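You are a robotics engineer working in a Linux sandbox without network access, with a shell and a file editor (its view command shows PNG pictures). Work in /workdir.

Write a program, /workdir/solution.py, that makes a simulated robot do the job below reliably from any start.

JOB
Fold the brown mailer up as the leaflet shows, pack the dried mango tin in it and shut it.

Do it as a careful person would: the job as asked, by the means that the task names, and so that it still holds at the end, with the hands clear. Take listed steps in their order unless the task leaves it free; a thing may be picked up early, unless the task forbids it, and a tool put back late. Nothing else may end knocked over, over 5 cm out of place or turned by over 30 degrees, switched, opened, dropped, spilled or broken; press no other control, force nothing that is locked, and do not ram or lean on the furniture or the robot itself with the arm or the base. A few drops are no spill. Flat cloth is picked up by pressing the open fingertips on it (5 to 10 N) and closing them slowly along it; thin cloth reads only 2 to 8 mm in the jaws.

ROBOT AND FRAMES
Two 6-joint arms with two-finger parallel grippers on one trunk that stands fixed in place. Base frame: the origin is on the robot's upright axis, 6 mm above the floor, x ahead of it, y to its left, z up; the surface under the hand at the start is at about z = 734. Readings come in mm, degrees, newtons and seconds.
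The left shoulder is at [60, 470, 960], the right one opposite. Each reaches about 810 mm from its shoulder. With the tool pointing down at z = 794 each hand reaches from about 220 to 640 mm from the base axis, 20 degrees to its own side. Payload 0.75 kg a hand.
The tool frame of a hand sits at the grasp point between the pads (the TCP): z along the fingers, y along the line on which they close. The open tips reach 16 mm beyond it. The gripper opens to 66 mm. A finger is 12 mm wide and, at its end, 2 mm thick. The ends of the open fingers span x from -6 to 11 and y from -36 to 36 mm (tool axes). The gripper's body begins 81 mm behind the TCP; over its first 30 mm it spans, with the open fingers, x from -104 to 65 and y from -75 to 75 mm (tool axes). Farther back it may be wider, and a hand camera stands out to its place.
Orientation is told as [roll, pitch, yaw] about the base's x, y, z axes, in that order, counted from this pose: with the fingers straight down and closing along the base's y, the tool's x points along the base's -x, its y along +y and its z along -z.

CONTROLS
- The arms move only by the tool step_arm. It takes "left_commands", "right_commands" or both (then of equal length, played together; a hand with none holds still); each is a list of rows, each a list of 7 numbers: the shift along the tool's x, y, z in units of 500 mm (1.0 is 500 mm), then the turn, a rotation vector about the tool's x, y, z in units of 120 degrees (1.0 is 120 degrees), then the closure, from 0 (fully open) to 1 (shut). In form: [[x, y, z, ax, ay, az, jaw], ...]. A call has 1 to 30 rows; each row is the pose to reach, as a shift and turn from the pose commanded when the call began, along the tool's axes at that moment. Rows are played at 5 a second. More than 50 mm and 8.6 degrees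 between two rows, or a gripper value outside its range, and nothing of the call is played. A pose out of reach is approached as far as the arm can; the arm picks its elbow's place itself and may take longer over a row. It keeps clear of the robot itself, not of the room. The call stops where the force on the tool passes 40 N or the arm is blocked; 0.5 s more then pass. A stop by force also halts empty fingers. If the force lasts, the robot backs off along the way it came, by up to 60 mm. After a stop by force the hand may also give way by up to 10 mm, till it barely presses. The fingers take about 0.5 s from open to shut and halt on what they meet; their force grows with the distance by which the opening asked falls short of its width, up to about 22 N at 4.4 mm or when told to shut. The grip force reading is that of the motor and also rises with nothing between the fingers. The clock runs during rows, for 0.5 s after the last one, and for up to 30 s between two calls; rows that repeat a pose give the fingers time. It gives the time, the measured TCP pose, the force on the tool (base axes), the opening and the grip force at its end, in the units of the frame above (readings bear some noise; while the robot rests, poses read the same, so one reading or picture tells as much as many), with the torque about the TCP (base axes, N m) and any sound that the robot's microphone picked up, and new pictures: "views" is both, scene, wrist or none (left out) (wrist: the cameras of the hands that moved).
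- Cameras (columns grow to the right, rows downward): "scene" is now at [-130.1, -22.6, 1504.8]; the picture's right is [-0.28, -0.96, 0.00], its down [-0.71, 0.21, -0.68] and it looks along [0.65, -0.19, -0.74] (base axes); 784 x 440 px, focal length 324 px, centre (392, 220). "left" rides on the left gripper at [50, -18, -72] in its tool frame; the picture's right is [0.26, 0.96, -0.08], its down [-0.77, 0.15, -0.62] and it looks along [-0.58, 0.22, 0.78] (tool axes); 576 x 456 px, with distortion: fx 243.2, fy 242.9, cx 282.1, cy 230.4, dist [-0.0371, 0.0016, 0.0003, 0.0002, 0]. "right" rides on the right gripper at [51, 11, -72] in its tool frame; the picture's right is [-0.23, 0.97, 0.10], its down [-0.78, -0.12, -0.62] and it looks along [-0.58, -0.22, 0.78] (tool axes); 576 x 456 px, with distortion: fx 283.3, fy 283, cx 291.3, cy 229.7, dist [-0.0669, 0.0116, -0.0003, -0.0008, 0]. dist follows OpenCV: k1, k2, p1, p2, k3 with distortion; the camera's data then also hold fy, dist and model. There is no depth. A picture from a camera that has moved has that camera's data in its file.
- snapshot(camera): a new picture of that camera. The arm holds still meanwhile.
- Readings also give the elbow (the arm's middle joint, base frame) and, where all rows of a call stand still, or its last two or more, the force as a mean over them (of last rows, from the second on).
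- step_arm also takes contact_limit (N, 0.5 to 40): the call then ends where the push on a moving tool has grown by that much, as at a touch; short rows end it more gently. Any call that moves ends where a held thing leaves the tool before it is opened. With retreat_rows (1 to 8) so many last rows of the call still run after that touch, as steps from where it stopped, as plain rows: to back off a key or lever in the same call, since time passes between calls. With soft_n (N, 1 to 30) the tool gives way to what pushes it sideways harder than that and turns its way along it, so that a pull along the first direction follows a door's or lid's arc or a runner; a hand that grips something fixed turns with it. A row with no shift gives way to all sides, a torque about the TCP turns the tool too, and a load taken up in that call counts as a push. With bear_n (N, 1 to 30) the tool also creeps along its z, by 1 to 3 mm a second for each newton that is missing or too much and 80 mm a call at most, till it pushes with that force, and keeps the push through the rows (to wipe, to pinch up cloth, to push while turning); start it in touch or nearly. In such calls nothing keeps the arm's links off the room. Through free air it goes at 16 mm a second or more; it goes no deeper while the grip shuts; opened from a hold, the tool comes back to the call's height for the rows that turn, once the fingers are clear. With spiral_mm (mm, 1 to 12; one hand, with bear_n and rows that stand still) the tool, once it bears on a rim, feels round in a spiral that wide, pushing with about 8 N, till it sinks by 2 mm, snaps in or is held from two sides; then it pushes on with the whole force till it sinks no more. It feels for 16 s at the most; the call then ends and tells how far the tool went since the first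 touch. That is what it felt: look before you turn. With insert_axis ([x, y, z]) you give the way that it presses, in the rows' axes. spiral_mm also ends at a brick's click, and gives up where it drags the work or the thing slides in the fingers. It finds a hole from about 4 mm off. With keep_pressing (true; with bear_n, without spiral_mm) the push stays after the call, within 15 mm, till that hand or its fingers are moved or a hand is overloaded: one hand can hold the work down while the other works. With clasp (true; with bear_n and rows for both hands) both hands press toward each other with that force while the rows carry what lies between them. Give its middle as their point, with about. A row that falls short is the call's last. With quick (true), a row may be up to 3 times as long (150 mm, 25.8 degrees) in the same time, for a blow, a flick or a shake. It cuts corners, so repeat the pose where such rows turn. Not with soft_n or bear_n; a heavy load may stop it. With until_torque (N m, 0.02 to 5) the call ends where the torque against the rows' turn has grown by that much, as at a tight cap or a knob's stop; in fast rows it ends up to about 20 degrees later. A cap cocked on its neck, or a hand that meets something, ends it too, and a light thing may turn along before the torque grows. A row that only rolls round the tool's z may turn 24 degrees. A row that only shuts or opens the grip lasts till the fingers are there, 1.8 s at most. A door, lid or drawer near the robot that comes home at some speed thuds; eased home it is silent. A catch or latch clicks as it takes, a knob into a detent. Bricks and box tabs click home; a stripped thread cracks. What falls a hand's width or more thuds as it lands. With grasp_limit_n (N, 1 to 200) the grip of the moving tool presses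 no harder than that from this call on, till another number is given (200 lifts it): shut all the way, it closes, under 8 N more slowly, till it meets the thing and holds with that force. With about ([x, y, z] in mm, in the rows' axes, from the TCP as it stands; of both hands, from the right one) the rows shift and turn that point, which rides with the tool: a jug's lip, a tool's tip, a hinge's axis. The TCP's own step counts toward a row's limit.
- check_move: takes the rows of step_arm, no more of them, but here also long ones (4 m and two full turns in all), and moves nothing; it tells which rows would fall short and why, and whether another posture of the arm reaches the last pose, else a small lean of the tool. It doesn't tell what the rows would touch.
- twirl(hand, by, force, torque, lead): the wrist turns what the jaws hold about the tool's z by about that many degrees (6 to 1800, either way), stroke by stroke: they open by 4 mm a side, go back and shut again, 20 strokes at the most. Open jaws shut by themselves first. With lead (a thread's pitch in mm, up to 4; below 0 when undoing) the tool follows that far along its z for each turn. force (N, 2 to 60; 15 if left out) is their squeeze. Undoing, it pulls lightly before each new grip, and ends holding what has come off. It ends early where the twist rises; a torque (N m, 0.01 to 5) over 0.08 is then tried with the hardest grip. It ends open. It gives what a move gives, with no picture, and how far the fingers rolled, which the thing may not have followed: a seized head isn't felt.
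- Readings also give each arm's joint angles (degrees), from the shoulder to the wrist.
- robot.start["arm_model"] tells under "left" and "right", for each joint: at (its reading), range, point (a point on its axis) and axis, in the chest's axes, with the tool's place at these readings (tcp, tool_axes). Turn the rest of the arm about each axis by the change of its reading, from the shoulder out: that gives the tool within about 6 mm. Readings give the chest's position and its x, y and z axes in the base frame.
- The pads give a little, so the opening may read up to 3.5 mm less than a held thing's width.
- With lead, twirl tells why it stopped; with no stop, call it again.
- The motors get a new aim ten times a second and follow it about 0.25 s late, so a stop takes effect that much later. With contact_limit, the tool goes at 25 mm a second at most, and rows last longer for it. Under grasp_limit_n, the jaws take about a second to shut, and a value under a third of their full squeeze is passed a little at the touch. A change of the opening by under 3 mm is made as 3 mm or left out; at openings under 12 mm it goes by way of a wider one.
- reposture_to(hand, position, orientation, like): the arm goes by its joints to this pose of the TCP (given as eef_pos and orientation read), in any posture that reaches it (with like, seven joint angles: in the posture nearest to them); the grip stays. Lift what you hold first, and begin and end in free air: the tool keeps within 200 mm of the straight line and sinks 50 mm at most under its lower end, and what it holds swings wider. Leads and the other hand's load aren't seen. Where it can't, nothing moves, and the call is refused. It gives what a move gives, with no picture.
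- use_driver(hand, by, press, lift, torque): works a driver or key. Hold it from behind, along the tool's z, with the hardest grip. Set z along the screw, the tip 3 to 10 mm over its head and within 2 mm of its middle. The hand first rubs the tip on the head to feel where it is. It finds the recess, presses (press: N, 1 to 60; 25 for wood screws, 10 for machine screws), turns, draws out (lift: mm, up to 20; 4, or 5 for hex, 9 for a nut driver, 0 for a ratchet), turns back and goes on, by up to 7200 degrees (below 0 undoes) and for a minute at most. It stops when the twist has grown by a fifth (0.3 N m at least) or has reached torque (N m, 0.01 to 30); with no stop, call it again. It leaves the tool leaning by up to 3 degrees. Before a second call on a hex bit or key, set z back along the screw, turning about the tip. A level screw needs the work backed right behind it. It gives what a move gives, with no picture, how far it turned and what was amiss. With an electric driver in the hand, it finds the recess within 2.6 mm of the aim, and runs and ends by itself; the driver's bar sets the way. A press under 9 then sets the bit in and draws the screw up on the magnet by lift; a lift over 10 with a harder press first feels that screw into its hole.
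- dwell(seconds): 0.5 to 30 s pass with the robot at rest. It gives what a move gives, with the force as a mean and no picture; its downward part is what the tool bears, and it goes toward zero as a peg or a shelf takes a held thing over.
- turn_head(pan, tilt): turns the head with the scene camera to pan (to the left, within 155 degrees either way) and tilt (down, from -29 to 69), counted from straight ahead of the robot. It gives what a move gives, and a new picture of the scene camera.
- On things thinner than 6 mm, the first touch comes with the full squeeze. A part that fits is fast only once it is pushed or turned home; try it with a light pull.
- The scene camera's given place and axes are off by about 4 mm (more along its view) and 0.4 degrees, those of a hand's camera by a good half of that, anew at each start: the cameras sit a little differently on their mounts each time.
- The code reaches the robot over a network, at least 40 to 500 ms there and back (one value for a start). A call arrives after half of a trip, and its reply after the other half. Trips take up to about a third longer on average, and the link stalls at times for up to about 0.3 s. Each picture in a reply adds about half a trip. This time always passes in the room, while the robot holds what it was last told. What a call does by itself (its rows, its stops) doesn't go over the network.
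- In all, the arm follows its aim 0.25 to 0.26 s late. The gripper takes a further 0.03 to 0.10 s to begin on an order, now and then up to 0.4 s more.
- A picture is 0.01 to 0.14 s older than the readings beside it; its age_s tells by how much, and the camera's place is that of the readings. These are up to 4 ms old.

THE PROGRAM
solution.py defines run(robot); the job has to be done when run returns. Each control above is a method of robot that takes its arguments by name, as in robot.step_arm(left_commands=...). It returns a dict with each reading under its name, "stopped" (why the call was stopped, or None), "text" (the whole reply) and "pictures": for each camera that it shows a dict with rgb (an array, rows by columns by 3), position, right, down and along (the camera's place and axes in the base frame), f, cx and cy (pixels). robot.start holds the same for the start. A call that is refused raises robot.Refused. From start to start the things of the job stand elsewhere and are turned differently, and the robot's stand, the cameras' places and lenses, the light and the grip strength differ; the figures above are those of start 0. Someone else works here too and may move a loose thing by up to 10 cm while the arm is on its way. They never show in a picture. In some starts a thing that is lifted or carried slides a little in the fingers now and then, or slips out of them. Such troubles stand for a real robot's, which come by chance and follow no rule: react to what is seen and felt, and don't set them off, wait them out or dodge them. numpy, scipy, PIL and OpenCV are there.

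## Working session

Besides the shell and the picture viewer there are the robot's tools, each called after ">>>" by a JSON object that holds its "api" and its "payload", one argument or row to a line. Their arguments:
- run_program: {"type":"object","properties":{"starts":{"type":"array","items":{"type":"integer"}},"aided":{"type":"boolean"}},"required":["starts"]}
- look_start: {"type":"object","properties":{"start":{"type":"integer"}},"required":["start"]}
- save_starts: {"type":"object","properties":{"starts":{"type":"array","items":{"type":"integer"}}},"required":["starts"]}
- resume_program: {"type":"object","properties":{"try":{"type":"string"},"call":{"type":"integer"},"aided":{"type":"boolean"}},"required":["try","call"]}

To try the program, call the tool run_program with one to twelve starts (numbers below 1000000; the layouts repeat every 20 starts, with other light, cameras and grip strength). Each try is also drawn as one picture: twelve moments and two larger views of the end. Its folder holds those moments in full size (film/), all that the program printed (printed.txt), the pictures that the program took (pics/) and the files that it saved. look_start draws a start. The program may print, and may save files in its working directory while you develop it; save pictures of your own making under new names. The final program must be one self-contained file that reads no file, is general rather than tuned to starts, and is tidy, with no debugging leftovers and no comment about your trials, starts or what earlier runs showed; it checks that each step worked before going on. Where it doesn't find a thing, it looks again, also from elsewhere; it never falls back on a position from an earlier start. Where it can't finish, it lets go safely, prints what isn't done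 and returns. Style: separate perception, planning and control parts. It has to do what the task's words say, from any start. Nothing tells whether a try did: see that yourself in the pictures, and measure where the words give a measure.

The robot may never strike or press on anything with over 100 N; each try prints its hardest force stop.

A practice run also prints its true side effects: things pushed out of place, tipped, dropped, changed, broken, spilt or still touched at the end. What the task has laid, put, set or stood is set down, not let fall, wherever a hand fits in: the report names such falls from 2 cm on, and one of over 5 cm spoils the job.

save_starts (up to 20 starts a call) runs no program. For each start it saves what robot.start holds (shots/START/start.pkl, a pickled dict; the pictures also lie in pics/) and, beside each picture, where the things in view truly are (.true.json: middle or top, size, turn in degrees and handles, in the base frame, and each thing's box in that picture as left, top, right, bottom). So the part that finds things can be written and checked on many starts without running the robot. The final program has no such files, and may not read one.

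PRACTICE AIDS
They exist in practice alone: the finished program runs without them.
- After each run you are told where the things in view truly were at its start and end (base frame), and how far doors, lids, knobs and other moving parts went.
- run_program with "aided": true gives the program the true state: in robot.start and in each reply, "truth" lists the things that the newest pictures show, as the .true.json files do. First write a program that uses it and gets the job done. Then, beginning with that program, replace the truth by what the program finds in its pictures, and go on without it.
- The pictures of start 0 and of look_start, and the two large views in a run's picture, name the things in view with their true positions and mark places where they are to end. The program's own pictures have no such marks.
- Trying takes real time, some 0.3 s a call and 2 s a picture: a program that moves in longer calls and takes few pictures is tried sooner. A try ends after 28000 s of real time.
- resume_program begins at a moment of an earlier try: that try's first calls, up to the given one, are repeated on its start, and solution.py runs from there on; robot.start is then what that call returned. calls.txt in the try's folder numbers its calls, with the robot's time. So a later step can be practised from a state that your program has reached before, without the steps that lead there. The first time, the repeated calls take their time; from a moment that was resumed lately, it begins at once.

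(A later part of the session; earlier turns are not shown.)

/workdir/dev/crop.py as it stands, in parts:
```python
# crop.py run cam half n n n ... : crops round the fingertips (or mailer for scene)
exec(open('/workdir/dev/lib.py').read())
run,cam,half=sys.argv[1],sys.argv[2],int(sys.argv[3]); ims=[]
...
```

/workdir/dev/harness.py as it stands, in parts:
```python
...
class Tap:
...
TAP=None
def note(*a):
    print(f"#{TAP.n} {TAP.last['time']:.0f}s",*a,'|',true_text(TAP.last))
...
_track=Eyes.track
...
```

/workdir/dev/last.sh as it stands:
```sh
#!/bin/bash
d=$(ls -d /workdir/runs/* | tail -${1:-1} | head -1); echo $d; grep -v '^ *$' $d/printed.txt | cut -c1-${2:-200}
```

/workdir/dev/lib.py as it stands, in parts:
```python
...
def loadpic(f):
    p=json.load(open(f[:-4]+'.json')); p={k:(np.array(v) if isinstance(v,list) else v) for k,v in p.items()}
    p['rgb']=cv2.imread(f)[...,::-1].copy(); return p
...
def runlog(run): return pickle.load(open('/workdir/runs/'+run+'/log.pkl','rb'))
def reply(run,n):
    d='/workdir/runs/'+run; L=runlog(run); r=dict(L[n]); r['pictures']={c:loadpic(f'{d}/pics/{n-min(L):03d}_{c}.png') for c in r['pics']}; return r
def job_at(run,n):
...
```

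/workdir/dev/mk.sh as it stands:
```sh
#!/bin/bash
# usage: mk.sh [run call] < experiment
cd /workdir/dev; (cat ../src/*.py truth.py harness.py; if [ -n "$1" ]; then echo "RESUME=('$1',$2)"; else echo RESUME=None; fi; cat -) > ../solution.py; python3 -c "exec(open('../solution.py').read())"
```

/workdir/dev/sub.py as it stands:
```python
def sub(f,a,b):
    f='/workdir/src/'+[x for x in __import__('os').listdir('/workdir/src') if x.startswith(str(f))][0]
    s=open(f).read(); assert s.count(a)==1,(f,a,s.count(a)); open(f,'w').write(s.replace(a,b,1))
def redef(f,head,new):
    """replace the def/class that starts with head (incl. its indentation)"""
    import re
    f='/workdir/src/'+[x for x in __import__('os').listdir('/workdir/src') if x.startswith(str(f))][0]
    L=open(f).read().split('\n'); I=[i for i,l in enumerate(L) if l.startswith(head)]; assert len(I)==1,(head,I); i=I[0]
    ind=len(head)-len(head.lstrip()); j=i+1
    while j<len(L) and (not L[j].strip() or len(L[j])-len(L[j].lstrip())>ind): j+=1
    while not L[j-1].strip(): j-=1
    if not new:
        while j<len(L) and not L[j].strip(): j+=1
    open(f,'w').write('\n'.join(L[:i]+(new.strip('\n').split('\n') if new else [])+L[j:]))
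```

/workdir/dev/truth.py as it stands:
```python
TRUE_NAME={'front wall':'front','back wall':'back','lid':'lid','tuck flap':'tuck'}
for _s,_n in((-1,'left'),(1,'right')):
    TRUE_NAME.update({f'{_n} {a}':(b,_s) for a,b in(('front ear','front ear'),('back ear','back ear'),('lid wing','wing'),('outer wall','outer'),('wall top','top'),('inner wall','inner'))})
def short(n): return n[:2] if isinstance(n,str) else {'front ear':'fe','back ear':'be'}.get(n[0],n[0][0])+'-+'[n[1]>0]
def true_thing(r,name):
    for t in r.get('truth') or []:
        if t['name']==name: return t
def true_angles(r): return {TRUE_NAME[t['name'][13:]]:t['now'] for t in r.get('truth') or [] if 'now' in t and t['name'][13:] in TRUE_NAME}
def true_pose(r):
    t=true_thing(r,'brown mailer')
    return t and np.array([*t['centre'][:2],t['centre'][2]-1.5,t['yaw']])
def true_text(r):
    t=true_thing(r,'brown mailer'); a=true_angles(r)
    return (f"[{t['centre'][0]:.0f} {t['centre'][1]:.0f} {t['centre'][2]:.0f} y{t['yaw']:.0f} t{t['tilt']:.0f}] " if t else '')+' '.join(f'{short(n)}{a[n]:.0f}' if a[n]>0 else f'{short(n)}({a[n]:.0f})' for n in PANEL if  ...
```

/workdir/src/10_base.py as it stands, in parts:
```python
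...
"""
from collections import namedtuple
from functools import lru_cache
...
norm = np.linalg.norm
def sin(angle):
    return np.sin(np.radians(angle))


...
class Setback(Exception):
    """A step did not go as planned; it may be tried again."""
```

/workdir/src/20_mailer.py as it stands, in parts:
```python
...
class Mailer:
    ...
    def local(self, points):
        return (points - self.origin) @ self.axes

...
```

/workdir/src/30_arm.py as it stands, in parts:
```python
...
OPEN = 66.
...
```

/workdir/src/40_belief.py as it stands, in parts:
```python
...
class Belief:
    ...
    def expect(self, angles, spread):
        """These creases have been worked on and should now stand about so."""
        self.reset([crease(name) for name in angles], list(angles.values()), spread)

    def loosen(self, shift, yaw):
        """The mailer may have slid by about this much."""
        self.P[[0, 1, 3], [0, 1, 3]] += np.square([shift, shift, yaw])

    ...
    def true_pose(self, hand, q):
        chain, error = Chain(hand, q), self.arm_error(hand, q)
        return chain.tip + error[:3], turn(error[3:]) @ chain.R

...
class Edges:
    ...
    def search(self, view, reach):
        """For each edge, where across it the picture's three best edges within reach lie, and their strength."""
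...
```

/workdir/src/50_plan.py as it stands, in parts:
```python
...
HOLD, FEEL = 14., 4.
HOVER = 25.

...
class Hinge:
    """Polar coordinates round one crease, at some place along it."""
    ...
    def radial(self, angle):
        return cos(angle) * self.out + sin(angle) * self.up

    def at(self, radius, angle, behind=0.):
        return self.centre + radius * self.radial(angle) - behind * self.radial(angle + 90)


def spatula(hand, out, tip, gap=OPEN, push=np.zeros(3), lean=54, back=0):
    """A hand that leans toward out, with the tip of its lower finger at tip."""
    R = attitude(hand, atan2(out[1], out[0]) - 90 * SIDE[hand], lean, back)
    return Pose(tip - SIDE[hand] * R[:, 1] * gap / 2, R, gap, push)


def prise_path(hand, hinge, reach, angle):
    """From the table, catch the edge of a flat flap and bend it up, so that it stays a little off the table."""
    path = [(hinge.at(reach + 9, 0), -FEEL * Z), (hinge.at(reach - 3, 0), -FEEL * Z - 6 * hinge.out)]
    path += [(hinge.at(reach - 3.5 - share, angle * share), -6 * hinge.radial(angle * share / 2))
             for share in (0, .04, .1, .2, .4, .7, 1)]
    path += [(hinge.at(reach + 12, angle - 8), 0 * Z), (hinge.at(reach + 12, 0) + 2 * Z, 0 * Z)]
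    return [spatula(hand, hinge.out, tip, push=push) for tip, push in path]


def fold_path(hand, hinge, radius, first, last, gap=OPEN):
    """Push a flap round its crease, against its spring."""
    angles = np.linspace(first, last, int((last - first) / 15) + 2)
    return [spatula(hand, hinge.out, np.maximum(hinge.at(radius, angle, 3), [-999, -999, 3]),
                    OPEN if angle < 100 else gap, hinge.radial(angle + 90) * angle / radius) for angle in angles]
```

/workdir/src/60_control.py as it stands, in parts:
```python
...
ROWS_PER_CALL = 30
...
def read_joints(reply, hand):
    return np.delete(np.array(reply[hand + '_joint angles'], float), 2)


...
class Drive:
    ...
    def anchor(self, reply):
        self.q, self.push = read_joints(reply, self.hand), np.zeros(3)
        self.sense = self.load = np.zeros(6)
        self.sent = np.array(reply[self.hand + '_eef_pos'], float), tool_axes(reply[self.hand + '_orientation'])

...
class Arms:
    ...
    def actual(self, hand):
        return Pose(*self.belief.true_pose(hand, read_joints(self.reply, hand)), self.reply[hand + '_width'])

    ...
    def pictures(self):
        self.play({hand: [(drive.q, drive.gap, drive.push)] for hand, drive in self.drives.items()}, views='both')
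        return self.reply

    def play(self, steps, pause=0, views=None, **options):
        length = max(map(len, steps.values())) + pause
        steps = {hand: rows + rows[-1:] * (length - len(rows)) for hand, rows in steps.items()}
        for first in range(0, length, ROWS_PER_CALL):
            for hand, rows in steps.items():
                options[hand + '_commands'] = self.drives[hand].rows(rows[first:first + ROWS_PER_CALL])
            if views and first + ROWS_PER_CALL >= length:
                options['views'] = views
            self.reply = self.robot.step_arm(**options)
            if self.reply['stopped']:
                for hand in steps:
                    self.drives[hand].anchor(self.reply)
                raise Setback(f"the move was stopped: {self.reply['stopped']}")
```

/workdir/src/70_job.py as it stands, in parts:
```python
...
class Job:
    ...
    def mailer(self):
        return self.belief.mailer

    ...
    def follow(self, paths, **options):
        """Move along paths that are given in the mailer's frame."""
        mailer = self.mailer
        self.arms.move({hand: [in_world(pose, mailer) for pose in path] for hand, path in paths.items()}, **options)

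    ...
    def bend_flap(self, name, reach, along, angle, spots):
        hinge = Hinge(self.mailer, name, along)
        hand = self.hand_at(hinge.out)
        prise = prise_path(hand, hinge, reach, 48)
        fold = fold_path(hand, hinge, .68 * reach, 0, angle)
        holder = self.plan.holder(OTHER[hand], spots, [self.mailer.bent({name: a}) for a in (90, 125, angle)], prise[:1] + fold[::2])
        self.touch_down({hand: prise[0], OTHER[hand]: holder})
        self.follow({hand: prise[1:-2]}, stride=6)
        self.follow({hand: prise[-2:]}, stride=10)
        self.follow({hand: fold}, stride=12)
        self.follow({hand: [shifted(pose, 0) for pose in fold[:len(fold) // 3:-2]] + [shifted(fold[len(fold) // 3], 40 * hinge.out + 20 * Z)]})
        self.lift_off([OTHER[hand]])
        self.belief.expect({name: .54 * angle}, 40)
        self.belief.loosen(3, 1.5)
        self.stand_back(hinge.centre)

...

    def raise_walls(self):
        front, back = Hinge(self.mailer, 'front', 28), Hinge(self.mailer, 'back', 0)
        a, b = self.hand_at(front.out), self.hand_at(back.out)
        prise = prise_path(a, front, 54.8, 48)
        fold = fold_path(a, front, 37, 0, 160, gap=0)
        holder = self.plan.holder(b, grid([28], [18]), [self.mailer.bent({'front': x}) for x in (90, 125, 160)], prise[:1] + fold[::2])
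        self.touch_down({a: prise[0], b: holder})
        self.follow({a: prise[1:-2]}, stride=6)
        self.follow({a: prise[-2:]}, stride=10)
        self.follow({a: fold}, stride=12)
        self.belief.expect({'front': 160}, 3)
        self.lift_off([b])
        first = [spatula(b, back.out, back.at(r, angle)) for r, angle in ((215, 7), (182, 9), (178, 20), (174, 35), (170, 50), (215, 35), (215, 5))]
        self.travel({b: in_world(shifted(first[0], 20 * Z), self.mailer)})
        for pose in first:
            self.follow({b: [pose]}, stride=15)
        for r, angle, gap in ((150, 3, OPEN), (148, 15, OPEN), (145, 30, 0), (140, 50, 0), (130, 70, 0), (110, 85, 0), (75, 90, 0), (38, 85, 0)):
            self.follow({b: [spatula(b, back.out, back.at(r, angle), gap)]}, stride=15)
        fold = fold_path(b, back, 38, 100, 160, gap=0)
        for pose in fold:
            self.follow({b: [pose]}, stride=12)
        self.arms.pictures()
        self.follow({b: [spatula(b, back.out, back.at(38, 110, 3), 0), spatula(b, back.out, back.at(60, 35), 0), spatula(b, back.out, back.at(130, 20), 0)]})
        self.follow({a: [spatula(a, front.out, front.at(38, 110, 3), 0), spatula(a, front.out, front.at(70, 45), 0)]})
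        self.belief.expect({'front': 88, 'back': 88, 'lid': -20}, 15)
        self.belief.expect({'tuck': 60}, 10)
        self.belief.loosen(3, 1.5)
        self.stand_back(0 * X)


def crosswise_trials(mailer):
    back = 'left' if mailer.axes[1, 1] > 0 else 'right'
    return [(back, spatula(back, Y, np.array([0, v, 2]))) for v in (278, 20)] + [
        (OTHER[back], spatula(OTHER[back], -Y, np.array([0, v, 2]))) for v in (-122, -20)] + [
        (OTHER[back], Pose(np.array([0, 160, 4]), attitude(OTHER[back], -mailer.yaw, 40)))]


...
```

```bash
cd /workdir; ls runs/031_start0/pics | head -4;  head -c 300 runs/031_start0/calls.txt; tail -n 2 runs/031_start0/calls.txt | cut -c1-100; python3 - <<'E'
exec(open('/workdir/dev/sub.py').read())
redef(50,'def prise_path','''
def prise_path(hand, hinge, reach, angle):
    """From the table, catch the edge of a flat flap and bend it up, so that it stays a little off the table."""
    path = [(hinge.at(reach + 9, 0), -FEEL * Z), (hinge.at(reach - 2, 0), -FEEL * Z - 6 * hinge.out)]
    path += [path[-1]] + [(hinge.at(reach - 2, angle * share), -6 * hinge.radial(angle * share / 2))
                          for share in (0, .06, .14, .25, .45, .7, 1)]
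    path += [(hinge.at(reach + 12, angle - 5), 0 * Z), (hinge.at(reach + 12, 0), 0 * Z)]
    return [spatula(hand, hinge.out, tip, push=push) for tip, push in path]
''')
sub(50,"[-999, -999, 3]","[-999, -999, 1]")
sub(50,"HOVER = 25.","HOVER, AJAR = 25., 5.")
redef(60,'    def play','''
    def play(self, steps, pause=0, **options):
        length = max(map(len, steps.values())) + pause
        steps = {hand: rows + rows[-1:] * (length - len(rows)) for hand, rows in steps.items()}
        first = 0
        while first < length:
            for hand, rows in steps.items():
                options[hand + '_commands'] = self.drives[hand].rows(rows[first:first + ROWS_PER_CALL])
            self.reply = self.robot.step_arm(**options)
            reason = self.reply['stopped']
            if not reason:
                first += ROWS_PER_CALL
                continue
            for hand in steps:
                self.drives[hand].anchor(self.reply)
            if 'left the tool' not in reason:
                raise Setback(f'the move was {reason}')
            first += int(re.search(r'row (\\d+)', reason).group(1))
            self.play({hand: [(self.drives[hand].q * (1 - share) + q * share, gap, push * share)
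                              for q, gap, push in [rows[first - 1]] for share in (.25, .5, .75, 1)]
                       for hand, rows in steps.items()})
''')
sub(10,"from collections","import re\nfrom collections")
s=open('/workdir/src/70_job.py').read()
i=s.index('    def raise_walls'); k=s.index('def crosswise_trials')
t=s[i:k].replace('gap=0','gap=AJAR').replace('), 0)','), AJAR)').replace("0, 0), (140","0, AJAR), (140").replace("(145, 30, AJAR), (140, 50, 0), (130, 70, 0), (110, 85, 0), (75, 90, 0), (38, 85, 0)","(145, 30, AJAR), (140, 50, AJAR), (130, 70, AJAR), (110, 85, AJAR), (75, 90, AJAR), (38, 85, AJAR)").replace("54.8, 48","54.8, 35")
open('/workdir/src/70_job.py','w').write((s[:i]+t+s[k:]).replace("reach, 48","reach, 35"))
E
dev/mk.sh 028_start0 34 <<'E'
def main(j):
    Tap.verbose=2
    for st in (j.raise_walls,):
        st(); note('== done',st.__name__)
E
```

```text
049_left.json
049_left.png
049_right.json
049_right.png
1 3.0 s step_arm
2 4.4 s turn_head
3 5.6 s step_arm
4 16.9 s step_arm
5 17.9 s step_arm
6 19.8 s step_arm
7 20.8 s step_arm
8 23.0 s step_arm
9 25.0 s step_arm
10 27.8 s step_arm
11 28.8 s step_arm
12 30.8 s step_arm
13 32.2 s step_arm
14 34.3 s step_arm
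15 36.1 s step_arm
16 40.4 s step_arm
17 41.440 97.4 s step_arm
41 102.0 s step_arm
```

>>> {"api": "resume_program", "payload": {
  "try": "028_start0",
  "call": 34,
  "aided": true
}}

```text
start 0: the program ran to its end; ended at 151 s after 35 calls; force stops 0; side effects: none; picture: runs/032_start0/film.png
truly, at the start (base frame, mm): brown mailer middle [366.0, 130.0, 735.0], turned 48.0 degrees; dried mango tin middle [428.0, -286.0, 751.0], turned -156.0 degrees; brown mailer inside top [363.0, 133.0, 737.0], turned 48.0 degrees; brown mailer right outer wall middle [444.0, 217.0, 735.0], turned to -0.0 degrees (shut 90.0, open 0.0); brown mailer right wall top middle [464.0, 240.0, 735.0], turned to 0.0 degrees (shut 90.0, open 0.0); brown mailer right back ear middle [380.0, 268.0, 735.0], turned to 0.0 degrees (shut 90.0, open 0.0); brown mailer right inner wall middle [484.0, 261.0, 735.0], turned to 0.0 degrees (shut 90.0, open 0.0); brown mailer right front ear middle [501.0, 159.0, 735.0], turned to -0.0 degrees (shut 90.0, open 0.0); brown mailer back wall middle [304.0, 185.0, 735.0], turned to -0.0 degrees (shut 90.0, open 0.0); brown mailer front wall middle [427.0, 75.0, 735.0], turned to 0.0 degrees (shut 90.0, open 0.0); brown mailer right lid wing middle [308.0, 314.0, 735.0], turned to 0.0 degrees (shut 90.0, open 0.0); brown mailer lid middle [243.0, 240.0, 735.0], turned to -0.0 degrees (shut 90.0, open 0.0); brown mailer left front ear middle [351.0, -8.0, 735.0], turned to -0.0 degrees (shut 90.0, open 0.0); brown mailer left outer wall middle [287.0, 42.0, 735.0], turned to -0.0 degrees (shut 90.0, open 0.0); brown mailer left back ear middle [230.0, 101.0, 735.0], turned to 0.0 degrees (shut 90.0, open 0.0); brown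 mailer left inner wall middle [247.0, -2.0, 735.0], turned to 0.0 degrees (shut 90.0, open 0.0)
truly, at the end (base frame, mm): brown mailer middle [384.0, -9.0, 735.0], turned 14.0 degrees; dried mango tin middle [504.0, -368.0, 751.0], turned -155.0 degrees; brown mailer inside top [383.0, -5.0, 737.0], turned 14.0 degrees; brown mailer tuck flap middle [328.0, 218.0, 753.0], turned to 51.9 degrees (shut 90.0, open 0.0); brown mailer lid middle [344.0, 151.0, 735.0], turned to -0.0 degrees (shut 90.0, open 0.0); brown mailer left lid wing middle [248.0, 128.0, 735.0], turned to 0.1 degrees (shut 90.0, open 0.0); brown mailer left front ear middle [295.0, -115.0, 736.0], turned to 0.1 degrees (shut 90.0, open 0.0); brown mailer back wall middle [364.0, 72.0, 735.0], turned to 0.0 degrees (shut 90.0, open 0.0); brown mailer right lid wing middle [440.0, 176.0, 735.0], turned to 0.1 degrees (shut 90.0, open 0.0); brown mailer left back ear middle [255.0, 44.0, 735.0], turned to 0.1 degrees (shut 90.0, open 0.0); brown mailer front wall middle [404.0, -89.0, 736.0], turned to 1.3 degrees (shut 90.0, open 0.0); brown mailer right back ear middle [473.0, 98.0, 735.0], turned to 0.1 degrees (shut 90.0, open 0.0); brown mailer left outer wall middle [270.0, -37.0, 735.0], turned to 0.0 degrees (shut 90.0, open 0.0); brown mailer left wall top middle [241.0, -44.0, 735.0], turned to 0.0 degrees (shut 90.0, open 0.0); brown mailer left inner wall middle [212.0, -51.0, 735.0], turned to 0.0 degrees (shut 90.0, open 0.0); brown mailer right outer wall middle [498.0, 19.0, 735.0], turned to -0.0 degrees (shut 90.0, open 0.0)
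truly, parts that move: brown mailer right outer wall turns from 90 (shut) to 0 (open) degrees: -0 at the start, -1.2 to 0.3 on the way, -0 at the end; brown mailer right wall top turns from 90 (shut) to 0 (open) degrees: 0 at the start, 0 to 0.1 on the way, 0 at the end; brown mailer right back ear turns from 90 (shut) to 0 (open) degrees: 0 at the start, 0 to 0.1 on the way, 0.1 at the end; brown mailer right inner wall turns from 90 (shut) to 0 (open) degrees: 0 at the start, 0 to 0.1 on the way, 0.1 at the end; brown mailer right front ear turns from 90 (shut) to 0 (open) degrees: -0 at the start, -0 to -0 on the way, 0 at the end; brown mailer back wall turns from 90 (shut) to 0 (open) degrees: -0 at the start, -0.4 to 2 on the way, 0 at the end; brown mailer front wall turns from 90 (shut) to 0 (open) degrees: 0 at the start, 0 to 1.5 on the way, 1.3 at the end; brown mailer right lid wing turns from 90 (shut) to 0 (open) degrees: 0 at the start, 0 to 0.1 on the way, 0.1 at the end
```

```bash
cd /workdir; dev/last.sh
```

```text
/workdir/runs/032_start0
#35 86s l[28 18 25]e[0 0 -4]w0F2 r[29 -100 53]e[1 1 0]w66F2 | [403 -39 735 y12 t0] 
#36 87s look q0.91 [396 -42 736 y12] tu61 | [403 -39 735 y12 t0] 
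#37 89s l[30 17 4]e[2 -1 4]w0F9 r[31 -99 28]e[3 2 4]w65F10 | [403 -39 735 y12 t0] 
#38 91s l[29 16 3]e[1 -2 -1]w0F17 r[30 -100 27]e[2 1 -1]w64F8 | [403 -39 735 y12 t0] 
#39 94s r[15 -59 57]e[-13 21 -1]w66F-5 | [402 -38 735 y12 t0] 
#40 97s r[28 -102 29]e[0 1 1]w66F3 | [402 -38 735 y12 t0] 
#41 101s r[22 -18 12]e[-6 3 -7]w5F3 | [402 -37 735 y12 t0] 
#42 103s l[31 19 28]e[3 1 -1]w0F-6 | [402 -37 735 y12 t0] 
#43 106s l[1 247 75]e[1 -3 1]w66F2 | [402 -37 735 y12 t0] tu62
#44 108s l[1 249 55]e[1 -1 0]w66F4 | [402 -37 735 y12 t0] tu62
#45 109s l[1 217 56]e[1 0 0]w66F3 | [403 -39 735 y12 t0] tu62
#46 111s l[1 204 92]e[1 0 3]w66F-5 | [402 -48 741 y12 t4] tu63
#47 113s l[2 180 132]e[2 0 3]w66F-4 | [400 -65 735 y14 t0] tu63
#48 114s l[-1 148 161]e[-1 1 2]w66F-3 | [400 -65 735 y14 t0] tu63
#49 116s l[2 212 155]e[2 -1 4]w66F-4 | [400 -65 735 y14 t0] tu63
#50 119s l[1 250 48]e[1 -2 1]w66F2 | [400 -65 735 y14 t0] tu63
#51 121s l[0 189 35]e[0 2 -1]w66F4 | [400 -65 735 y14 t0] tu63
#52 122s l[1 181 67]e[1 1 0]w66F-5 | [400 -76 737 y14 t1] tu63
#53 124s l[3 180 79]e[3 -1 3]w4F-5 | [398 -92 735 y13 t0] tu62
#54 126s l[1 145 113]e[1 0 2]w4F-5 | [398 -92 735 y13 t0] tu62
#55 128s l[1 102 123]e[1 2 -3]w4F2 | [398 -92 735 y13 t0] tu62
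#56 129s l[1 67 110]e[1 2 -3]w4F4 | [398 -92 735 y13 t0] tu62
#57 131s l[3 58 76]e[3 3 -3]w4F3 | [398 -92 735 y13 t0] tu62
#58 133s l[1 59 40]e[1 0 -2]w4F3 | [398 -92 735 y13 t0] tu59
#59 134s l[-4 51 40]e[-4 -1 -1]w4F3 | [398 -92 735 y13 t0] tu59
#60 135s l[-3 43 38]e[-3 0 -2]w4F3 | [398 -92 735 y13 t0] tu59
#61 136s l[-3 37 33]e[-3 1 -4]w4F2 | [398 -92 735 y13 t0] tu59
#62 137s l[-5 32 26]e[-5 2 -6]w4F4 | [398 -92 735 y13 t0] tu59
#63 139s l[-2 26 19]e[-2 2 -7]w4F4 | [398 -92 735 y13 t0] tu59
#64 140s l[-1 24 10]e[-1 4 -9]w4F3 | [398 -92 735 y13 t0] tu59
#66 144s l[4 174 49]e[4 -3 1]w4F-6 | [384 -9 735 y14 t0] tu52
#67 146s r[28 -104 52]e[0 1 -1]w5F-5 | [384 -9 735 y14 t0] tu52
#68 149s l[-43 228 153]e[1 1 3]w66F-5 r[-126 -163 153]e[1 2 3]w66F-2 | [384 -9 735 y14 t0] tu52
#69 150s look q0.29 [379 -14 736 y14] fr46 ba58 li(-11) tu35 | [384 -9 735 y14 t0] tu52
#69 150s == done raise_walls | [384 -9 735 y14 t0] tu52
```

```bash
cd /workdir; dev/mk.sh 032_start0 38 <<'E'
def main(j):
    a='right'
    for d,ff,fast in ((3,3,0),(5,3,0),(5,0,0),(5,3,1),(7,3,0),(7,0,0),(5,6,0),(7,3,1),(9,3,0)):
        front=Hinge(j.mailer,'front',28); S=lambda r,z,p:spatula(a,front.out,front.at(54.8+r,0)+z*Z,push=p)
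        f=-ff*front.out
        j.follow({a:[S(9,0,-4*Z),S(-d,0,-4*Z+f)]},stride=6); e0=j.mailer.local(j.arms.actual(a).p)-S(0,0,f).p; F0=TAP.last['right_wrist_force']
        j.follow({a:[S(-d,z,f) for z in ((8,) if fast else (0,2,4.5,8))]},stride=9); e1=j.mailer.local(j.arms.actual(a).p)-S(0,0,f).p
        note(d,ff,fast,e0,e1,F0,TAP.last['right_wrist_force'])
        j.follow({a:[S(9,8,0*Z),S(9,16,0*Z),S(-8,16,0*Z),S(-8,2,-3*Z),S(-8,10,0*Z),S(9,10,0*Z)]},stride=12)
        _track(j.eyes,j.arms.pictures())
E
```

```text
(no output)
```

>>> {"api": "resume_program", "payload": {
  "try": "032_start0",
  "call": 38,
  "aided": true
}}

```text
start 0: the program ran to its end; ended at 162 s after 36 calls; force stops 0; side effects: mailer is still touched; picture: runs/033_start0/film.png
truly, at the start (base frame, mm): brown mailer middle [366.0, 130.0, 735.0], turned 48.0 degrees; dried mango tin middle [428.0, -286.0, 751.0], turned -156.0 degrees; brown mailer inside top [363.0, 133.0, 737.0], turned 48.0 degrees; brown mailer right outer wall middle [444.0, 217.0, 735.0], turned to -0.0 degrees (shut 90.0, open 0.0); brown mailer right wall top middle [464.0, 240.0, 735.0], turned to 0.0 degrees (shut 90.0, open 0.0); brown mailer right back ear middle [380.0, 268.0, 735.0], turned to 0.0 degrees (shut 90.0, open 0.0); brown mailer right inner wall middle [484.0, 261.0, 735.0], turned to 0.0 degrees (shut 90.0, open 0.0); brown mailer right front ear middle [501.0, 159.0, 735.0], turned to -0.0 degrees (shut 90.0, open 0.0); brown mailer back wall middle [304.0, 185.0, 735.0], turned to -0.0 degrees (shut 90.0, open 0.0); brown mailer front wall middle [427.0, 75.0, 735.0], turned to 0.0 degrees (shut 90.0, open 0.0); brown mailer right lid wing middle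 [308.0, 314.0, 735.0], turned to 0.0 degrees (shut 90.0, open 0.0); brown mailer lid middle [243.0, 240.0, 735.0], turned to -0.0 degrees (shut 90.0, open 0.0); brown mailer left front ear middle [351.0, -8.0, 735.0], turned to -0.0 degrees (shut 90.0, open 0.0); brown mailer left outer wall middle [287.0, 42.0, 735.0], turned to -0.0 degrees (shut 90.0, open 0.0); brown mailer left back ear middle [230.0, 101.0, 735.0], turned to 0.0 degrees (shut 90.0, open 0.0); brown mailer left inner wall middle [247.0, -2.0, 735.0], turned to 0.0 degrees (shut 90.0, open 0.0)
truly, at the end (base frame, mm): brown mailer middle [402.0, -37.0, 735.0], turned 12.0 degrees; dried mango tin middle [504.0, -368.0, 751.0], turned -155.0 degrees; brown mailer inside top [401.0, -33.0, 737.0], turned 12.0 degrees; brown mailer front wall middle [419.0, -118.0, 736.0], turned to 0.7 degrees (shut 90.0, open 0.0); brown mailer back wall middle [385.0, 44.0, 735.0], turned to 0.0 degrees (shut 90.0, open 0.0); brown mailer right outer wall middle [517.0, -13.0, 735.0], turned to 0.0 degrees (shut 90.0, open 0.0); brown mailer right back ear middle [495.0, 66.0, 735.0], turned to 0.1 degrees (shut 90.0, open 0.0); brown mailer right front ear middle [528.0, -94.0, 736.0], turned to 0.0 degrees (shut 90.0, open 0.0); brown mailer right wall top middle [546.0, -7.0, 735.0], turned to 0.0 degrees (shut 90.0, open 0.0); brown mailer lid middle [368.0, 124.0, 735.0], turned to -0.0 degrees (shut 90.0, open 0.0); brown mailer right inner wall middle [575.0, -1.0, 735.0], turned to 0.0 degrees (shut 90.0, open 0.0); brown mailer left front ear middle [309.0, -140.0, 736.0], turned to 0.0 degrees (shut 90.0, open 0.0); brown mailer right lid wing middle [465.0, 145.0, 735.0], turned to 0.1 degrees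 (shut 90.0, open 0.0); brown mailer left outer wall middle [287.0, -61.0, 735.0], turned to 0.1 degrees (shut 90.0, open 0.0); brown mailer left back ear middle [275.0, 20.0, 735.0], turned to 0.1 degrees (shut 90.0, open 0.0); brown mailer left wall top middle [258.0, -67.0, 735.0], turned to -0.0 degrees (shut 90.0, open 0.0)
truly, parts that move: brown mailer right outer wall turns from 90 (shut) to 0 (open) degrees: -0 at the start, -0 to -0 on the way, 0 at the end; brown mailer right wall top turns from 90 (shut) to 0 (open) degrees: 0 at the start, 0 to 0 on the way, 0 at the end; brown mailer right back ear turns from 90 (shut) to 0 (open) degrees: 0 at the start, 0 to 0.1 on the way, 0.1 at the end; brown mailer right inner wall turns from 90 (shut) to 0 (open) degrees: 0 at the start, 0 to 0 on the way, 0 at the end; brown mailer right front ear turns from 90 (shut) to 0 (open) degrees: -0 at the start, -0 to -0 on the way, 0 at the end; brown mailer back wall turns from 90 (shut) to 0 (open) degrees: -0 at the start, -0 to -0 on the way, 0 at the end; brown mailer front wall turns from 90 (shut) to 0 (open) degrees: 0 at the start, 0 to 5.4 on the way, 0.7 at the end; brown mailer right lid wing turns from 90 (shut) to 0 (open) degrees: 0 at the start, 0 to 0.1 on the way, 0.1 at the end
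```

```bash
cd /workdir; dev/last.sh; ls runs/033_start0/pics | grep scene.png | head -3; ls runs/032_start0/pics | grep scene.png | head -3;  ls runs/028_start0/pics | grep scene.png | head -3; ls runs/026_start0/pics | grep scene.png | head -4
```

```text
/workdir/runs/033_start0
#40 94s 3 3 0 [ 4.8 -3.5 -0.1] [-7.  16.8  7.9] [-3.0, -9.2, 10.6] [5.4, 2.7, -4.6] | [402 -38 735 y12 t0] 
#44 102s 5 3 0 [ 5.1 -2.7 -0.3] [2.6 1.1 5.4] [-6.8, -12.1, 12.8] [9.3, -1.4, -7.3] | [402 -38 735 y12 t0] fr4
#48 110s 5 0 0 [ 5.6 -3.3  0. ] [-0.1  8.3  7.4] [-7.7, -10.1, 13.1] [5.6, 2.4, -5.3] | [402 -38 735 y12 t0] 
#52 118s 5 3 1 [ 4.6 -2.3 -0.2] [-8.  18.9  8.8] [-3.6, -9.4, 10.7] [6.7, 3.0, -5.4] | [402 -38 735 y12 t0] 
#56 126s 7 3 0 [ 4.  -2.2  0.1] [3.6 0.9 6.7] [-2.9, -4.8, 3.8] [8.8, -1.0, -7.6] | [402 -38 735 y12 t0] fr5
#60 134s 7 0 0 [ 5.  -4.8 -0.5] [0.6 8.6 9.5] [-7.2, -9.2, 11.4] [6.1, 2.3, -6.1] | [402 -38 735 y12 t0] 
#64 142s 5 6 0 [ 2.4  0.8 -0.2] [2.5 1.4 5.8] [-1.6, -11.1, 7.7] [8.3, -3.8, -7.2] | [402 -37 735 y12 t0] fr5
#68 149s 7 3 1 [ 4.4 -3.2 -0.2] [2.9 0.7 4.8] [-5.2, -10.4, 11.1] [7.5, -2.7, -6.4] | [402 -37 735 y12 t0] fr4
#72 158s 9 3 0 [ 4.7 -0.4 -0.5] [5.1 1.  5. ] [-3.8, -9.0, 9.3] [6.2, -3.0, -5.7] | [402 -37 735 y12 t0] fr4
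054_scene.png
059_scene.png
064_scene.png
049_scene.png
050_scene.png
051_scene.png
032_scene.png
034_scene.png
046_scene.png
000_scene.png
002_scene.png
003_scene.png
006_scene.png
```

```bash
cd /workdir; python3 - <<'E'
exec(open('/workdir/dev/sub.py').read())
s=open('dev/lib.py').read().replace("loadpic(f'{d}/pics/{n-min(L):03d}_{c}.png')","loadpic(sorted(glob.glob(f'{d}/pics/*_{c}.png'),key=lambda f:int(os.path.basename(f).split('_')[0]))[-sum(c in L[k]['pics'] for k in L if k>=n)])"); open('dev/lib.py','w').write(s)
redef(50,'def prise_path','''
def prise_path(hand, hinge, reach, angle):
    """From the table, catch the edge of a flat flap and bend it up, so that it stays a little off the table."""
    path = [(hinge.at(reach + 8, 0), -FEEL * Z), (hinge.at(reach - 6, 0), -FEEL * Z - 5.5 * hinge.out)]
    path += [path[-1]] + [(hinge.at(reach - 6, angle * share), (2.5 * share - 5.5) * hinge.out)
                          for share in (0, .06, .14, .25, .45, .7, 1)]
    path += [(hinge.at(reach + 12, angle - 5), 0 * Z), (hinge.at(reach + 12, 0), 0 * Z)]
    return [spatula(hand, hinge.out, tip, push=push) for tip, push in path]
''')
sub(50,"14., 4.","15., 2.5")
sub(70,"        self.belief.expect({'front': 160}, 3)\n","        self.belief.expect({'front': 160}, 3)\n        if true_angles(TAP.last).get('front', 0) < 100: return\n")
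E
dev/mk.sh 028_start0 34 <<'E'
def main(j):
    Tap.verbose=2
    for st in (j.raise_walls,):
        st(); note('== done',st.__name__)
E
```

```text
(no output)
```

>>> {"api": "resume_program", "payload": {
  "try": "028_start0",
  "call": 34,
  "aided": true
}}

```text
start 0: the program ran to its end; ended at 101 s after 7 calls; force stops 0; side effects: mailer is still touched; picture: runs/034_start0/film.png
truly, at the start (base frame, mm): brown mailer middle [366.0, 130.0, 735.0], turned 48.0 degrees; dried mango tin middle [428.0, -286.0, 751.0], turned -156.0 degrees; brown mailer inside top [363.0, 133.0, 737.0], turned 48.0 degrees; brown mailer right outer wall middle [444.0, 217.0, 735.0], turned to -0.0 degrees (shut 90.0, open 0.0); brown mailer right wall top middle [464.0, 240.0, 735.0], turned to 0.0 degrees (shut 90.0, open 0.0); brown mailer right back ear middle [380.0, 268.0, 735.0], turned to 0.0 degrees (shut 90.0, open 0.0); brown mailer right inner wall middle [484.0, 261.0, 735.0], turned to 0.0 degrees (shut 90.0, open 0.0); brown mailer right front ear middle [501.0, 159.0, 735.0], turned to -0.0 degrees (shut 90.0, open 0.0); brown mailer back wall middle [304.0, 185.0, 735.0], turned to -0.0 degrees (shut 90.0, open 0.0); brown mailer front wall middle [427.0, 75.0, 735.0], turned to 0.0 degrees (shut 90.0, open 0.0); brown mailer right lid wing middle [308.0, 314.0, 735.0], turned to 0.0 degrees (shut 90.0, open 0.0); brown mailer lid middle [243.0, 240.0, 735.0], turned to -0.0 degrees (shut 90.0, open 0.0); brown mailer left front ear middle [351.0, -8.0, 735.0], turned to -0.0 degrees (shut 90.0, open 0.0); brown mailer left outer wall middle [287.0, 42.0, 735.0], turned to -0.0 degrees (shut 90.0, open 0.0); brown mailer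 left back ear middle [230.0, 101.0, 735.0], turned to 0.0 degrees (shut 90.0, open 0.0); brown mailer left inner wall middle [247.0, -2.0, 735.0], turned to 0.0 degrees (shut 90.0, open 0.0)
truly, at the end (base frame, mm): brown mailer middle [402.0, -38.0, 735.0], turned 12.0 degrees; dried mango tin middle [504.0, -368.0, 751.0], turned -155.0 degrees; brown mailer inside top [401.0, -34.0, 737.0], turned 12.0 degrees; brown mailer front wall middle [420.0, -118.0, 735.0], turned to 0.2 degrees (shut 90.0, open 0.0); brown mailer back wall middle [385.0, 44.0, 735.0], turned to 0.0 degrees (shut 90.0, open 0.0); brown mailer right outer wall middle [517.0, -13.0, 735.0], turned to 0.0 degrees (shut 90.0, open 0.0); brown mailer right back ear middle [495.0, 66.0, 735.0], turned to 0.1 degrees (shut 90.0, open 0.0); brown mailer right front ear middle [529.0, -94.0, 735.0], turned to 0.0 degrees (shut 90.0, open 0.0); brown mailer right wall top middle [546.0, -7.0, 735.0], turned to 0.0 degrees (shut 90.0, open 0.0); brown mailer lid middle [368.0, 123.0, 735.0], turned to -0.0 degrees (shut 90.0, open 0.0); brown mailer right inner wall middle [575.0, -1.0, 735.0], turned to 0.0 degrees (shut 90.0, open 0.0); brown mailer left outer wall middle [287.0, -62.0, 735.0], turned to 0.2 degrees (shut 90.0, open 0.0); brown mailer left front ear middle [310.0, -141.0, 735.0], turned to 0.0 degrees (shut 90.0, open 0.0); brown mailer right lid wing middle [464.0, 145.0, 735.0], turned to 0.1 degrees (shut 90.0, open 0.0); brown mailer left back ear middle [276.0, 19.0, 735.0], turned to 0.1 degrees (shut 90.0, open 0.0); brown mailer left wall top middle [258.0, -68.0, 735.0], turned to 0.0 degrees (shut 90.0, open 0.0)
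truly, parts that move: brown mailer right outer wall turns from 90 (shut) to 0 (open) degrees: -0 at the start, -0 to -0 on the way, 0 at the end; brown mailer right wall top turns from 90 (shut) to 0 (open) degrees: 0 at the start, 0 to 0 on the way, 0 at the end; brown mailer right back ear turns from 90 (shut) to 0 (open) degrees: 0 at the start, 0 to 0.1 on the way, 0.1 at the end; brown mailer right inner wall turns from 90 (shut) to 0 (open) degrees: 0 at the start, 0 to 0 on the way, 0 at the end; brown mailer right front ear turns from 90 (shut) to 0 (open) degrees: -0 at the start, -0 to -0 on the way, 0 at the end; brown mailer back wall turns from 90 (shut) to 0 (open) degrees: -0 at the start, -0 to -0 on the way, 0 at the end; brown mailer front wall turns from 90 (shut) to 0 (open) degrees: 0 at the start, 0 to 0.2 on the way, 0.2 at the end; brown mailer right lid wing turns from 90 (shut) to 0 (open) degrees: 0 at the start, 0 to 0.1 on the way, 0.1 at the end
```

```bash
cd /workdir; dev/last.sh
```

```text
/workdir/runs/034_start0
#35 86s l[28 19 25]e[0 1 -4]w0F2 r[30 -100 52]e[2 0 -1]w66F2 | [403 -39 735 y12 t0] 
#36 87s look q0.90 [396 -42 736 y12] tu61 | [403 -39 735 y12 t0] 
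#37 89s l[30 17 4]e[2 -1 4]w0F9 r[30 -99 28]e[2 1 4]w65F11 | [403 -39 735 y12 t0] 
#38 91s l[29 18 4]e[1 0 0]w0F18 r[29 -99 28]e[1 1 0]w65F7 | [402 -39 735 y12 t0] 
#39 94s r[22 -64 58]e[-6 13 2]w66F-5 | [402 -38 735 y12 t0] 
#40 97s r[29 -101 29]e[1 3 1]w66F3 | [402 -38 735 y12 t0] 
#41 101s r[22 -18 12]e[-6 3 -7]w5F2 | [402 -38 735 y12 t0] 
#41 101s == done raise_walls | [402 -38 735 y12 t0] 
```

```bash
cd /workdir; dev/mk.sh 032_start0 38 <<'E'
def main(j):
    a='right'; A=lambda:true_angles(TAP.last).get('front')
    for lean,dn,d,ff,mode in ((54,4,6,6,'arm'),(54,4,6,6,'grip'),(35,4,6,6,'arm'),(35,4,6,6,'grip'),(20,4,6,6,'arm'),(20,8,6,10,'arm'),(35,8,6,10,'arm'),(54,8,6,10,'arm'),(58,4,6,10,'arm'),(54,4,6,6,'diag'),(35,4,6,6,'diag')):
        front=Hinge(j.mailer,'front',28); S=lambda r,z,p,g=OPEN:spatula(a,front.out,front.at(54.8+r,0)+z*Z+(2*sin(lean)-1.6)*Z,gap=g,push=p,lean=lean)
        def E():
            P=j.arms.actual(a); return j.mailer.local(P.p-P.R[:,1]*P.gap/2)-front.at(54.8,0)+1.5*Z
        f=-ff*front.out
        j.follow({a:[S(9,8,0*Z),S(9,0,-dn*Z)]},stride=6); out=[E()[2].round(1),A()]
        j.follow({a:[S(-d,0,-dn*Z+f)]},stride=6); out+=['in',E(),A(),TAP.last['right_width'],TAP.last['right_wrist_force'][2]]
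        if mode=='arm': j.follow({a:[S(-d,z,f) for z in (0,2,4.5)]})
        elif mode=='diag': j.follow({a:[S(-d-2-z,z,f) for z in (0,2,4.5)]})
        else: j.follow({a:[S(-d,0,-dn*Z+f)._replace(gap=g) for g in (60,54,48)]})
        print(lean,dn,d,ff,mode,*out,'up',E(),A(),true_pose(TAP.last))
        j.follow({a:[S(-d,0,f-4*Z),S(9,2,0*Z),S(9,14,0*Z),S(-7,14,0*Z),S(-7,2,-8*Z)]},stride=12,pause=4)
        j.follow({a:[S(-7,10,0*Z),S(9,10,0*Z)]},stride=12)
        _track(j.eyes,j.arms.pictures()); j.belief.loosen(1,.5)
E
```

```text
(no output)
```

>>> {"api": "resume_program", "payload": {
  "try": "032_start0",
  "call": 38,
  "aided": true
}}

```text
start 0: the program ran to its end; ended at 221 s after 66 calls; force stops 0; side effects: mailer is still touched; picture: runs/035_start0/film.png
truly, at the start (base frame, mm): brown mailer middle [366.0, 130.0, 735.0], turned 48.0 degrees; dried mango tin middle [428.0, -286.0, 751.0], turned -156.0 degrees; brown mailer inside top [363.0, 133.0, 737.0], turned 48.0 degrees; brown mailer right outer wall middle [444.0, 217.0, 735.0], turned to -0.0 degrees (shut 90.0, open 0.0); brown mailer right wall top middle [464.0, 240.0, 735.0], turned to 0.0 degrees (shut 90.0, open 0.0); brown mailer right back ear middle [380.0, 268.0, 735.0], turned to 0.0 degrees (shut 90.0, open 0.0); brown mailer right inner wall middle [484.0, 261.0, 735.0], turned to 0.0 degrees (shut 90.0, open 0.0); brown mailer right front ear middle [501.0, 159.0, 735.0], turned to -0.0 degrees (shut 90.0, open 0.0); brown mailer back wall middle [304.0, 185.0, 735.0], turned to -0.0 degrees (shut 90.0, open 0.0); brown mailer front wall middle [427.0, 75.0, 735.0], turned to 0.0 degrees (shut 90.0, open 0.0); brown mailer right lid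 wing middle [308.0, 314.0, 735.0], turned to 0.0 degrees (shut 90.0, open 0.0); brown mailer lid middle [243.0, 240.0, 735.0], turned to -0.0 degrees (shut 90.0, open 0.0); brown mailer left front ear middle [351.0, -8.0, 735.0], turned to -0.0 degrees (shut 90.0, open 0.0); brown mailer left outer wall middle [287.0, 42.0, 735.0], turned to -0.0 degrees (shut 90.0, open 0.0); brown mailer left back ear middle [230.0, 101.0, 735.0], turned to 0.0 degrees (shut 90.0, open 0.0); brown mailer left inner wall middle [247.0, -2.0, 735.0], turned to 0.0 degrees (shut 90.0, open 0.0)
truly, at the end (base frame, mm): brown mailer middle [402.0, -33.0, 735.0], turned 11.0 degrees; dried mango tin middle [504.0, -368.0, 751.0], turned -155.0 degrees; brown mailer inside top [401.0, -29.0, 737.0], turned 11.0 degrees; brown mailer front wall middle [418.0, -114.0, 735.0], turned to 0.0 degrees (shut 90.0, open 0.0); brown mailer back wall middle [385.0, 48.0, 735.0], turned to 0.0 degrees (shut 90.0, open 0.0); brown mailer right outer wall middle [517.0, -10.0, 735.0], turned to 0.1 degrees (shut 90.0, open 0.0); brown mailer right back ear middle [496.0, 69.0, 735.0], turned to 0.1 degrees (shut 90.0, open 0.0); brown mailer right front ear middle [528.0, -91.0, 735.0], turned to 0.1 degrees (shut 90.0, open 0.0); brown mailer right wall top middle [546.0, -4.0, 735.0], turned to 0.0 degrees (shut 90.0, open 0.0); brown mailer right inner wall middle [575.0, 1.0, 735.0], turned to -0.0 degrees (shut 90.0, open 0.0); brown mailer lid middle [369.0, 128.0, 735.0], turned to -0.0 degrees (shut 90.0, open 0.0); brown mailer left front ear middle [308.0, -135.0, 735.0], turned to 0.1 degrees (shut 90.0, open 0.0); brown mailer left outer wall middle [286.0, -56.0, 735.0], turned to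 0.1 degrees (shut 90.0, open 0.0); brown mailer right lid wing middle [466.0, 149.0, 735.0], turned to 0.1 degrees (shut 90.0, open 0.0); brown mailer left back ear middle [276.0, 25.0, 735.0], turned to 0.1 degrees (shut 90.0, open 0.0); brown mailer left wall top middle [257.0, -62.0, 735.0], turned to -0.0 degrees (shut 90.0, open 0.0)
truly, parts that move: brown mailer right outer wall turns from 90 (shut) to 0 (open) degrees: -0 at the start, -0 to 0.1 on the way, 0.1 at the end; brown mailer right wall top turns from 90 (shut) to 0 (open) degrees: 0 at the start, 0 to 0 on the way, 0 at the end; brown mailer right back ear turns from 90 (shut) to 0 (open) degrees: 0 at the start, 0 to 0.1 on the way, 0.1 at the end; brown mailer right inner wall turns from 90 (shut) to 0 (open) degrees: 0 at the start, 0 to 0 on the way, -0 at the end; brown mailer right front ear turns from 90 (shut) to 0 (open) degrees: -0 at the start, -0 to 0.1 on the way, 0.1 at the end; brown mailer back wall turns from 90 (shut) to 0 (open) degrees: -0 at the start, -0 to -0 on the way, 0 at the end; brown mailer front wall turns from 90 (shut) to 0 (open) degrees: 0 at the start, 0 to 2.9 on the way, 0 at the end; brown mailer right lid wing turns from 90 (shut) to 0 (open) degrees: 0 at the start, 0 to 0.1 on the way, 0.1 at the end
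```

```bash
cd /workdir; dev/last.sh
```

```text
/workdir/runs/035_start0
54 4 6 6 arm 2.0 0.0 in [2.3 0.8 1.4] 0.0 65.7 7.3 up [2.2 2.  5.1] 2.9 [402.  -37.  733.5  12. ]
54 4 6 6 grip 1.6 0.4 in [3.8 1.1 1.2] 0.4 66.0 8.6 up [5.4 1.7 3.1] 1.3 [402.  -36.  733.5  12. ]
35 4 6 6 arm 0.5 0.0 in [0.9 0.1 1.2] -0.0 66.0 11.0 up [0.9 0.2 2.2] 1.2 [402.  -36.  733.5  12. ]
35 4 6 6 grip 1.4 0.0 in [1.9 0.6 1.5] -0.0 66.0 9.3 up [2.  1.6 0.8] 0.0 [402.  -35.  733.5  12. ]
20 4 6 6 arm 4.0 0.0 in [-17.8  52.3   6. ] -0.0 66.0 0.8 up [-14.1  52.9  14.3] 0.0 [402.  -35.  733.5  12. ]
20 8 6 10 arm 3.3 -0.0 in [-22.   58.    3.8] 0.0 66.0 4.2 up [-20.2  69.2  14.3] 0.0 [402.  -35.  733.5  12. ]
35 8 6 10 arm 4.5 -0.0 in [-22.8  57.3   4.5] 0.0 66.0 4.9 up [-21.4  68.   18.9] 0.0 [402.  -34.  733.5  12. ]
54 8 6 10 arm 4.6 -0.0 in [-18.4  50.5   5.4] 0.0 65.7 4.7 up [-24.7  65.8  16.5] 0.0 [402.  -33.  733.5  11. ]
58 4 6 10 arm 5.9 0.0 in [-25.5  64.5   6. ] 0.0 66.0 3.7 up [-23.5  66.2  16.8] 0.0 [402.  -33.  733.5  11. ]
54 4 6 6 diag 5.5 0.0 in [-18.5  51.7   6.2] 0.0 66.0 3.2 up [-14.6  57.9  14.9] 0.0 [402.  -33.  733.5  11. ]
35 4 6 6 diag 4.4 -0.0 in [-18.1  51.4   6.6] -0.0 66.0 2.9 up [-15.7  58.1  16.5] 0.0 [402.  -33.  733.5  11. ]
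```

```bash
cd /workdir; python3 - <<'E'
exec(open('/workdir/dev/lib.py').read())
np.set_printoptions(precision=1)
L=runlog('035_start0')
for n in (40,58,62,63,64,65,82):
    d=L[n-1]['state'][1]['right']; print(n,read_joints(L[n],'right'),d['q'],d['load'],d['sense'],d['sent'][0],L[n]['right_eef_pos'],L[n]['state'][0]['x'][:5])
E
```

```text
40 [ 23.1  48.5  90.   70.8  56.1 -36.7] [ 23.8  48.4  90.1  70.9  56.  -37.6] [2.6 0.4 0.1 0.  0.  0. ] [ 1.  1. -1.  1. -1.  1.] [ 434.5 -109.5  762.9] [454.4, -131.6, 770.2] [396.4 -42.5 734.3  11.9  -0.3]
58 [ 30.2  45.   86.5  47.3  46.7 -12.2] [ 30.9  45.1  86.4  47.1  46.5 -12.6] [2.6 0.3 0.1 0.3 0.1 0.1] [ 1.  1. -1.  1. -1.  1.] [431.7 -95.  759.7] [452.2, -118.0, 766.1] [395.7 -39.8 734.5  11.9  -0.3]
62 [ 32.5  41.8  88.7  47.5  44.9 -10.5] [ 29.2  43.1  88.   46.5  47.7 -13.4] [0. 0. 0. 0. 0. 0.] [-1. -1.  1.  1.  1. -1.] [ 453.6 -126.9  785. ] [441.3, -103.8, 784.5] [395.6 -38.5 734.5  11.9  -0.3]
63 [38.3 44.6 82.2 23.6 45.8 13.5] [35.3 45.2 81.9 24.3 47.3  8.8] [ 0.   0.4  0.2 -0.2  0.  -0. ] [ 1.  1.  1.  1. -1. -1.] [ 445.7 -122.1  748.7] [437.8, -98.8, 764.1] [395.6 -38.5 734.5  11.9  -0.3]
64 [42.2 46.3 78.4 23.6 47.1 16.1] [36.8 46.1 79.9 23.8 47.7 10.9] [ 2.6  0.3  0.   0.5 -0.1  0.1] [ 1.  1. -1.  1.  1.  1.] [428.9 -85.9 754. ] [420.5, -63.8, 765.8] [395.6 -38.5 734.5  11.9  -0.3]
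65 [42.2 45.5 78.1 23.  47.4 16.4] [36.8 45.6 79.9 23.7 48.2 11.2] [ 2.6 -0.1 -0.2  0.7 -0.1  0.1] [ 1.  -1.  -0.5 -1.   1.   1. ] [435.1 -81.6 778.5] [424.0, -62.4, 774.3] [395.6 -38.5 734.5  11.9  -0.3]
82 [ 30.2  47.5  91.2  74.4  52.2 -36.4] [ 24.4  48.5  90.   71.3  55.3 -37.2] [ 4.3  0.7  0.2 -0.  -0.  -0. ] [ 1.  1. -1.  1. -1.  1.] [420.7 -95.2 758.4] [423.2, -83.3, 773.4] [395.2 -37.5 734.4  11.6  -0.3]
```

```bash
cd /workdir; python3 - <<'E'
exec(open('/workdir/dev/lib.py').read())
np.set_printoptions(precision=1)
L=runlog('035_start0')
for n in (46,47,48,49,58,59,60,61):
    d=L[n-1]['state'][1]['right']; print(n,read_joints(L[n],'right')-d['q'],d['sent'][0]-L[n]['right_eef_pos'],norm(d['sent'][0]-L[n]['right_eef_pos']).round(1),L[n]['right_width'],[l[:200] for l in L[n]['text'].split('\n') if not re.match('(left|right|time|chest|head|truth)',l)])
print(np.array(L[59]['call'][1]['right_commands'])*[500,500,500,120,120,120,1])
E
```

```text
46 [-0.7  0.2 -0.3  0.1 -0.   0.8] [-22.2  21.3  -6.9] 31.5 66.0 []
47 [-1.   0.6 -0.4 -0.3 -0.5  0.1] [-24.   24.5  -2.8] 34.4 49.6 []
48 [ 0.1 -0.1  0.5  0.3 -0.   0.5] [ -0.6  -3.3 -13.9] 14.3 63.9 []
49 [ 0.2  0.2  0.1  0.8 -0.  -0.2] [ 2.6 -2.9  8.1] 8.9 65.7 []
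58 [-0.7 -0.1  0.1  0.2  0.2  0.4] [-20.5  23.   -6.4] 31.5 66.0 []
59 [-1.1  0.4  0.1 -0.5  0.1  0.5] [-21.7  27.7  -1.8] 35.2 49.9 []
60 [-0.9  0.2 -0.  -0.   0.1  0. ] [-11.7   1.  -14.6] 18.7 64.8 []
61 [ 3.3 -1.3  0.7  1.  -2.8  2.9] [ 12.3 -23.2   0.5] 26.3 66.0 []
[[ 0.  -0.   0.   0.   0.   0.   0.1]
 [ 0.  -0.   0.   0.   0.   0.   0.2]
 [ 0.  -0.   0.   0.   0.   0.   0.3]]
```

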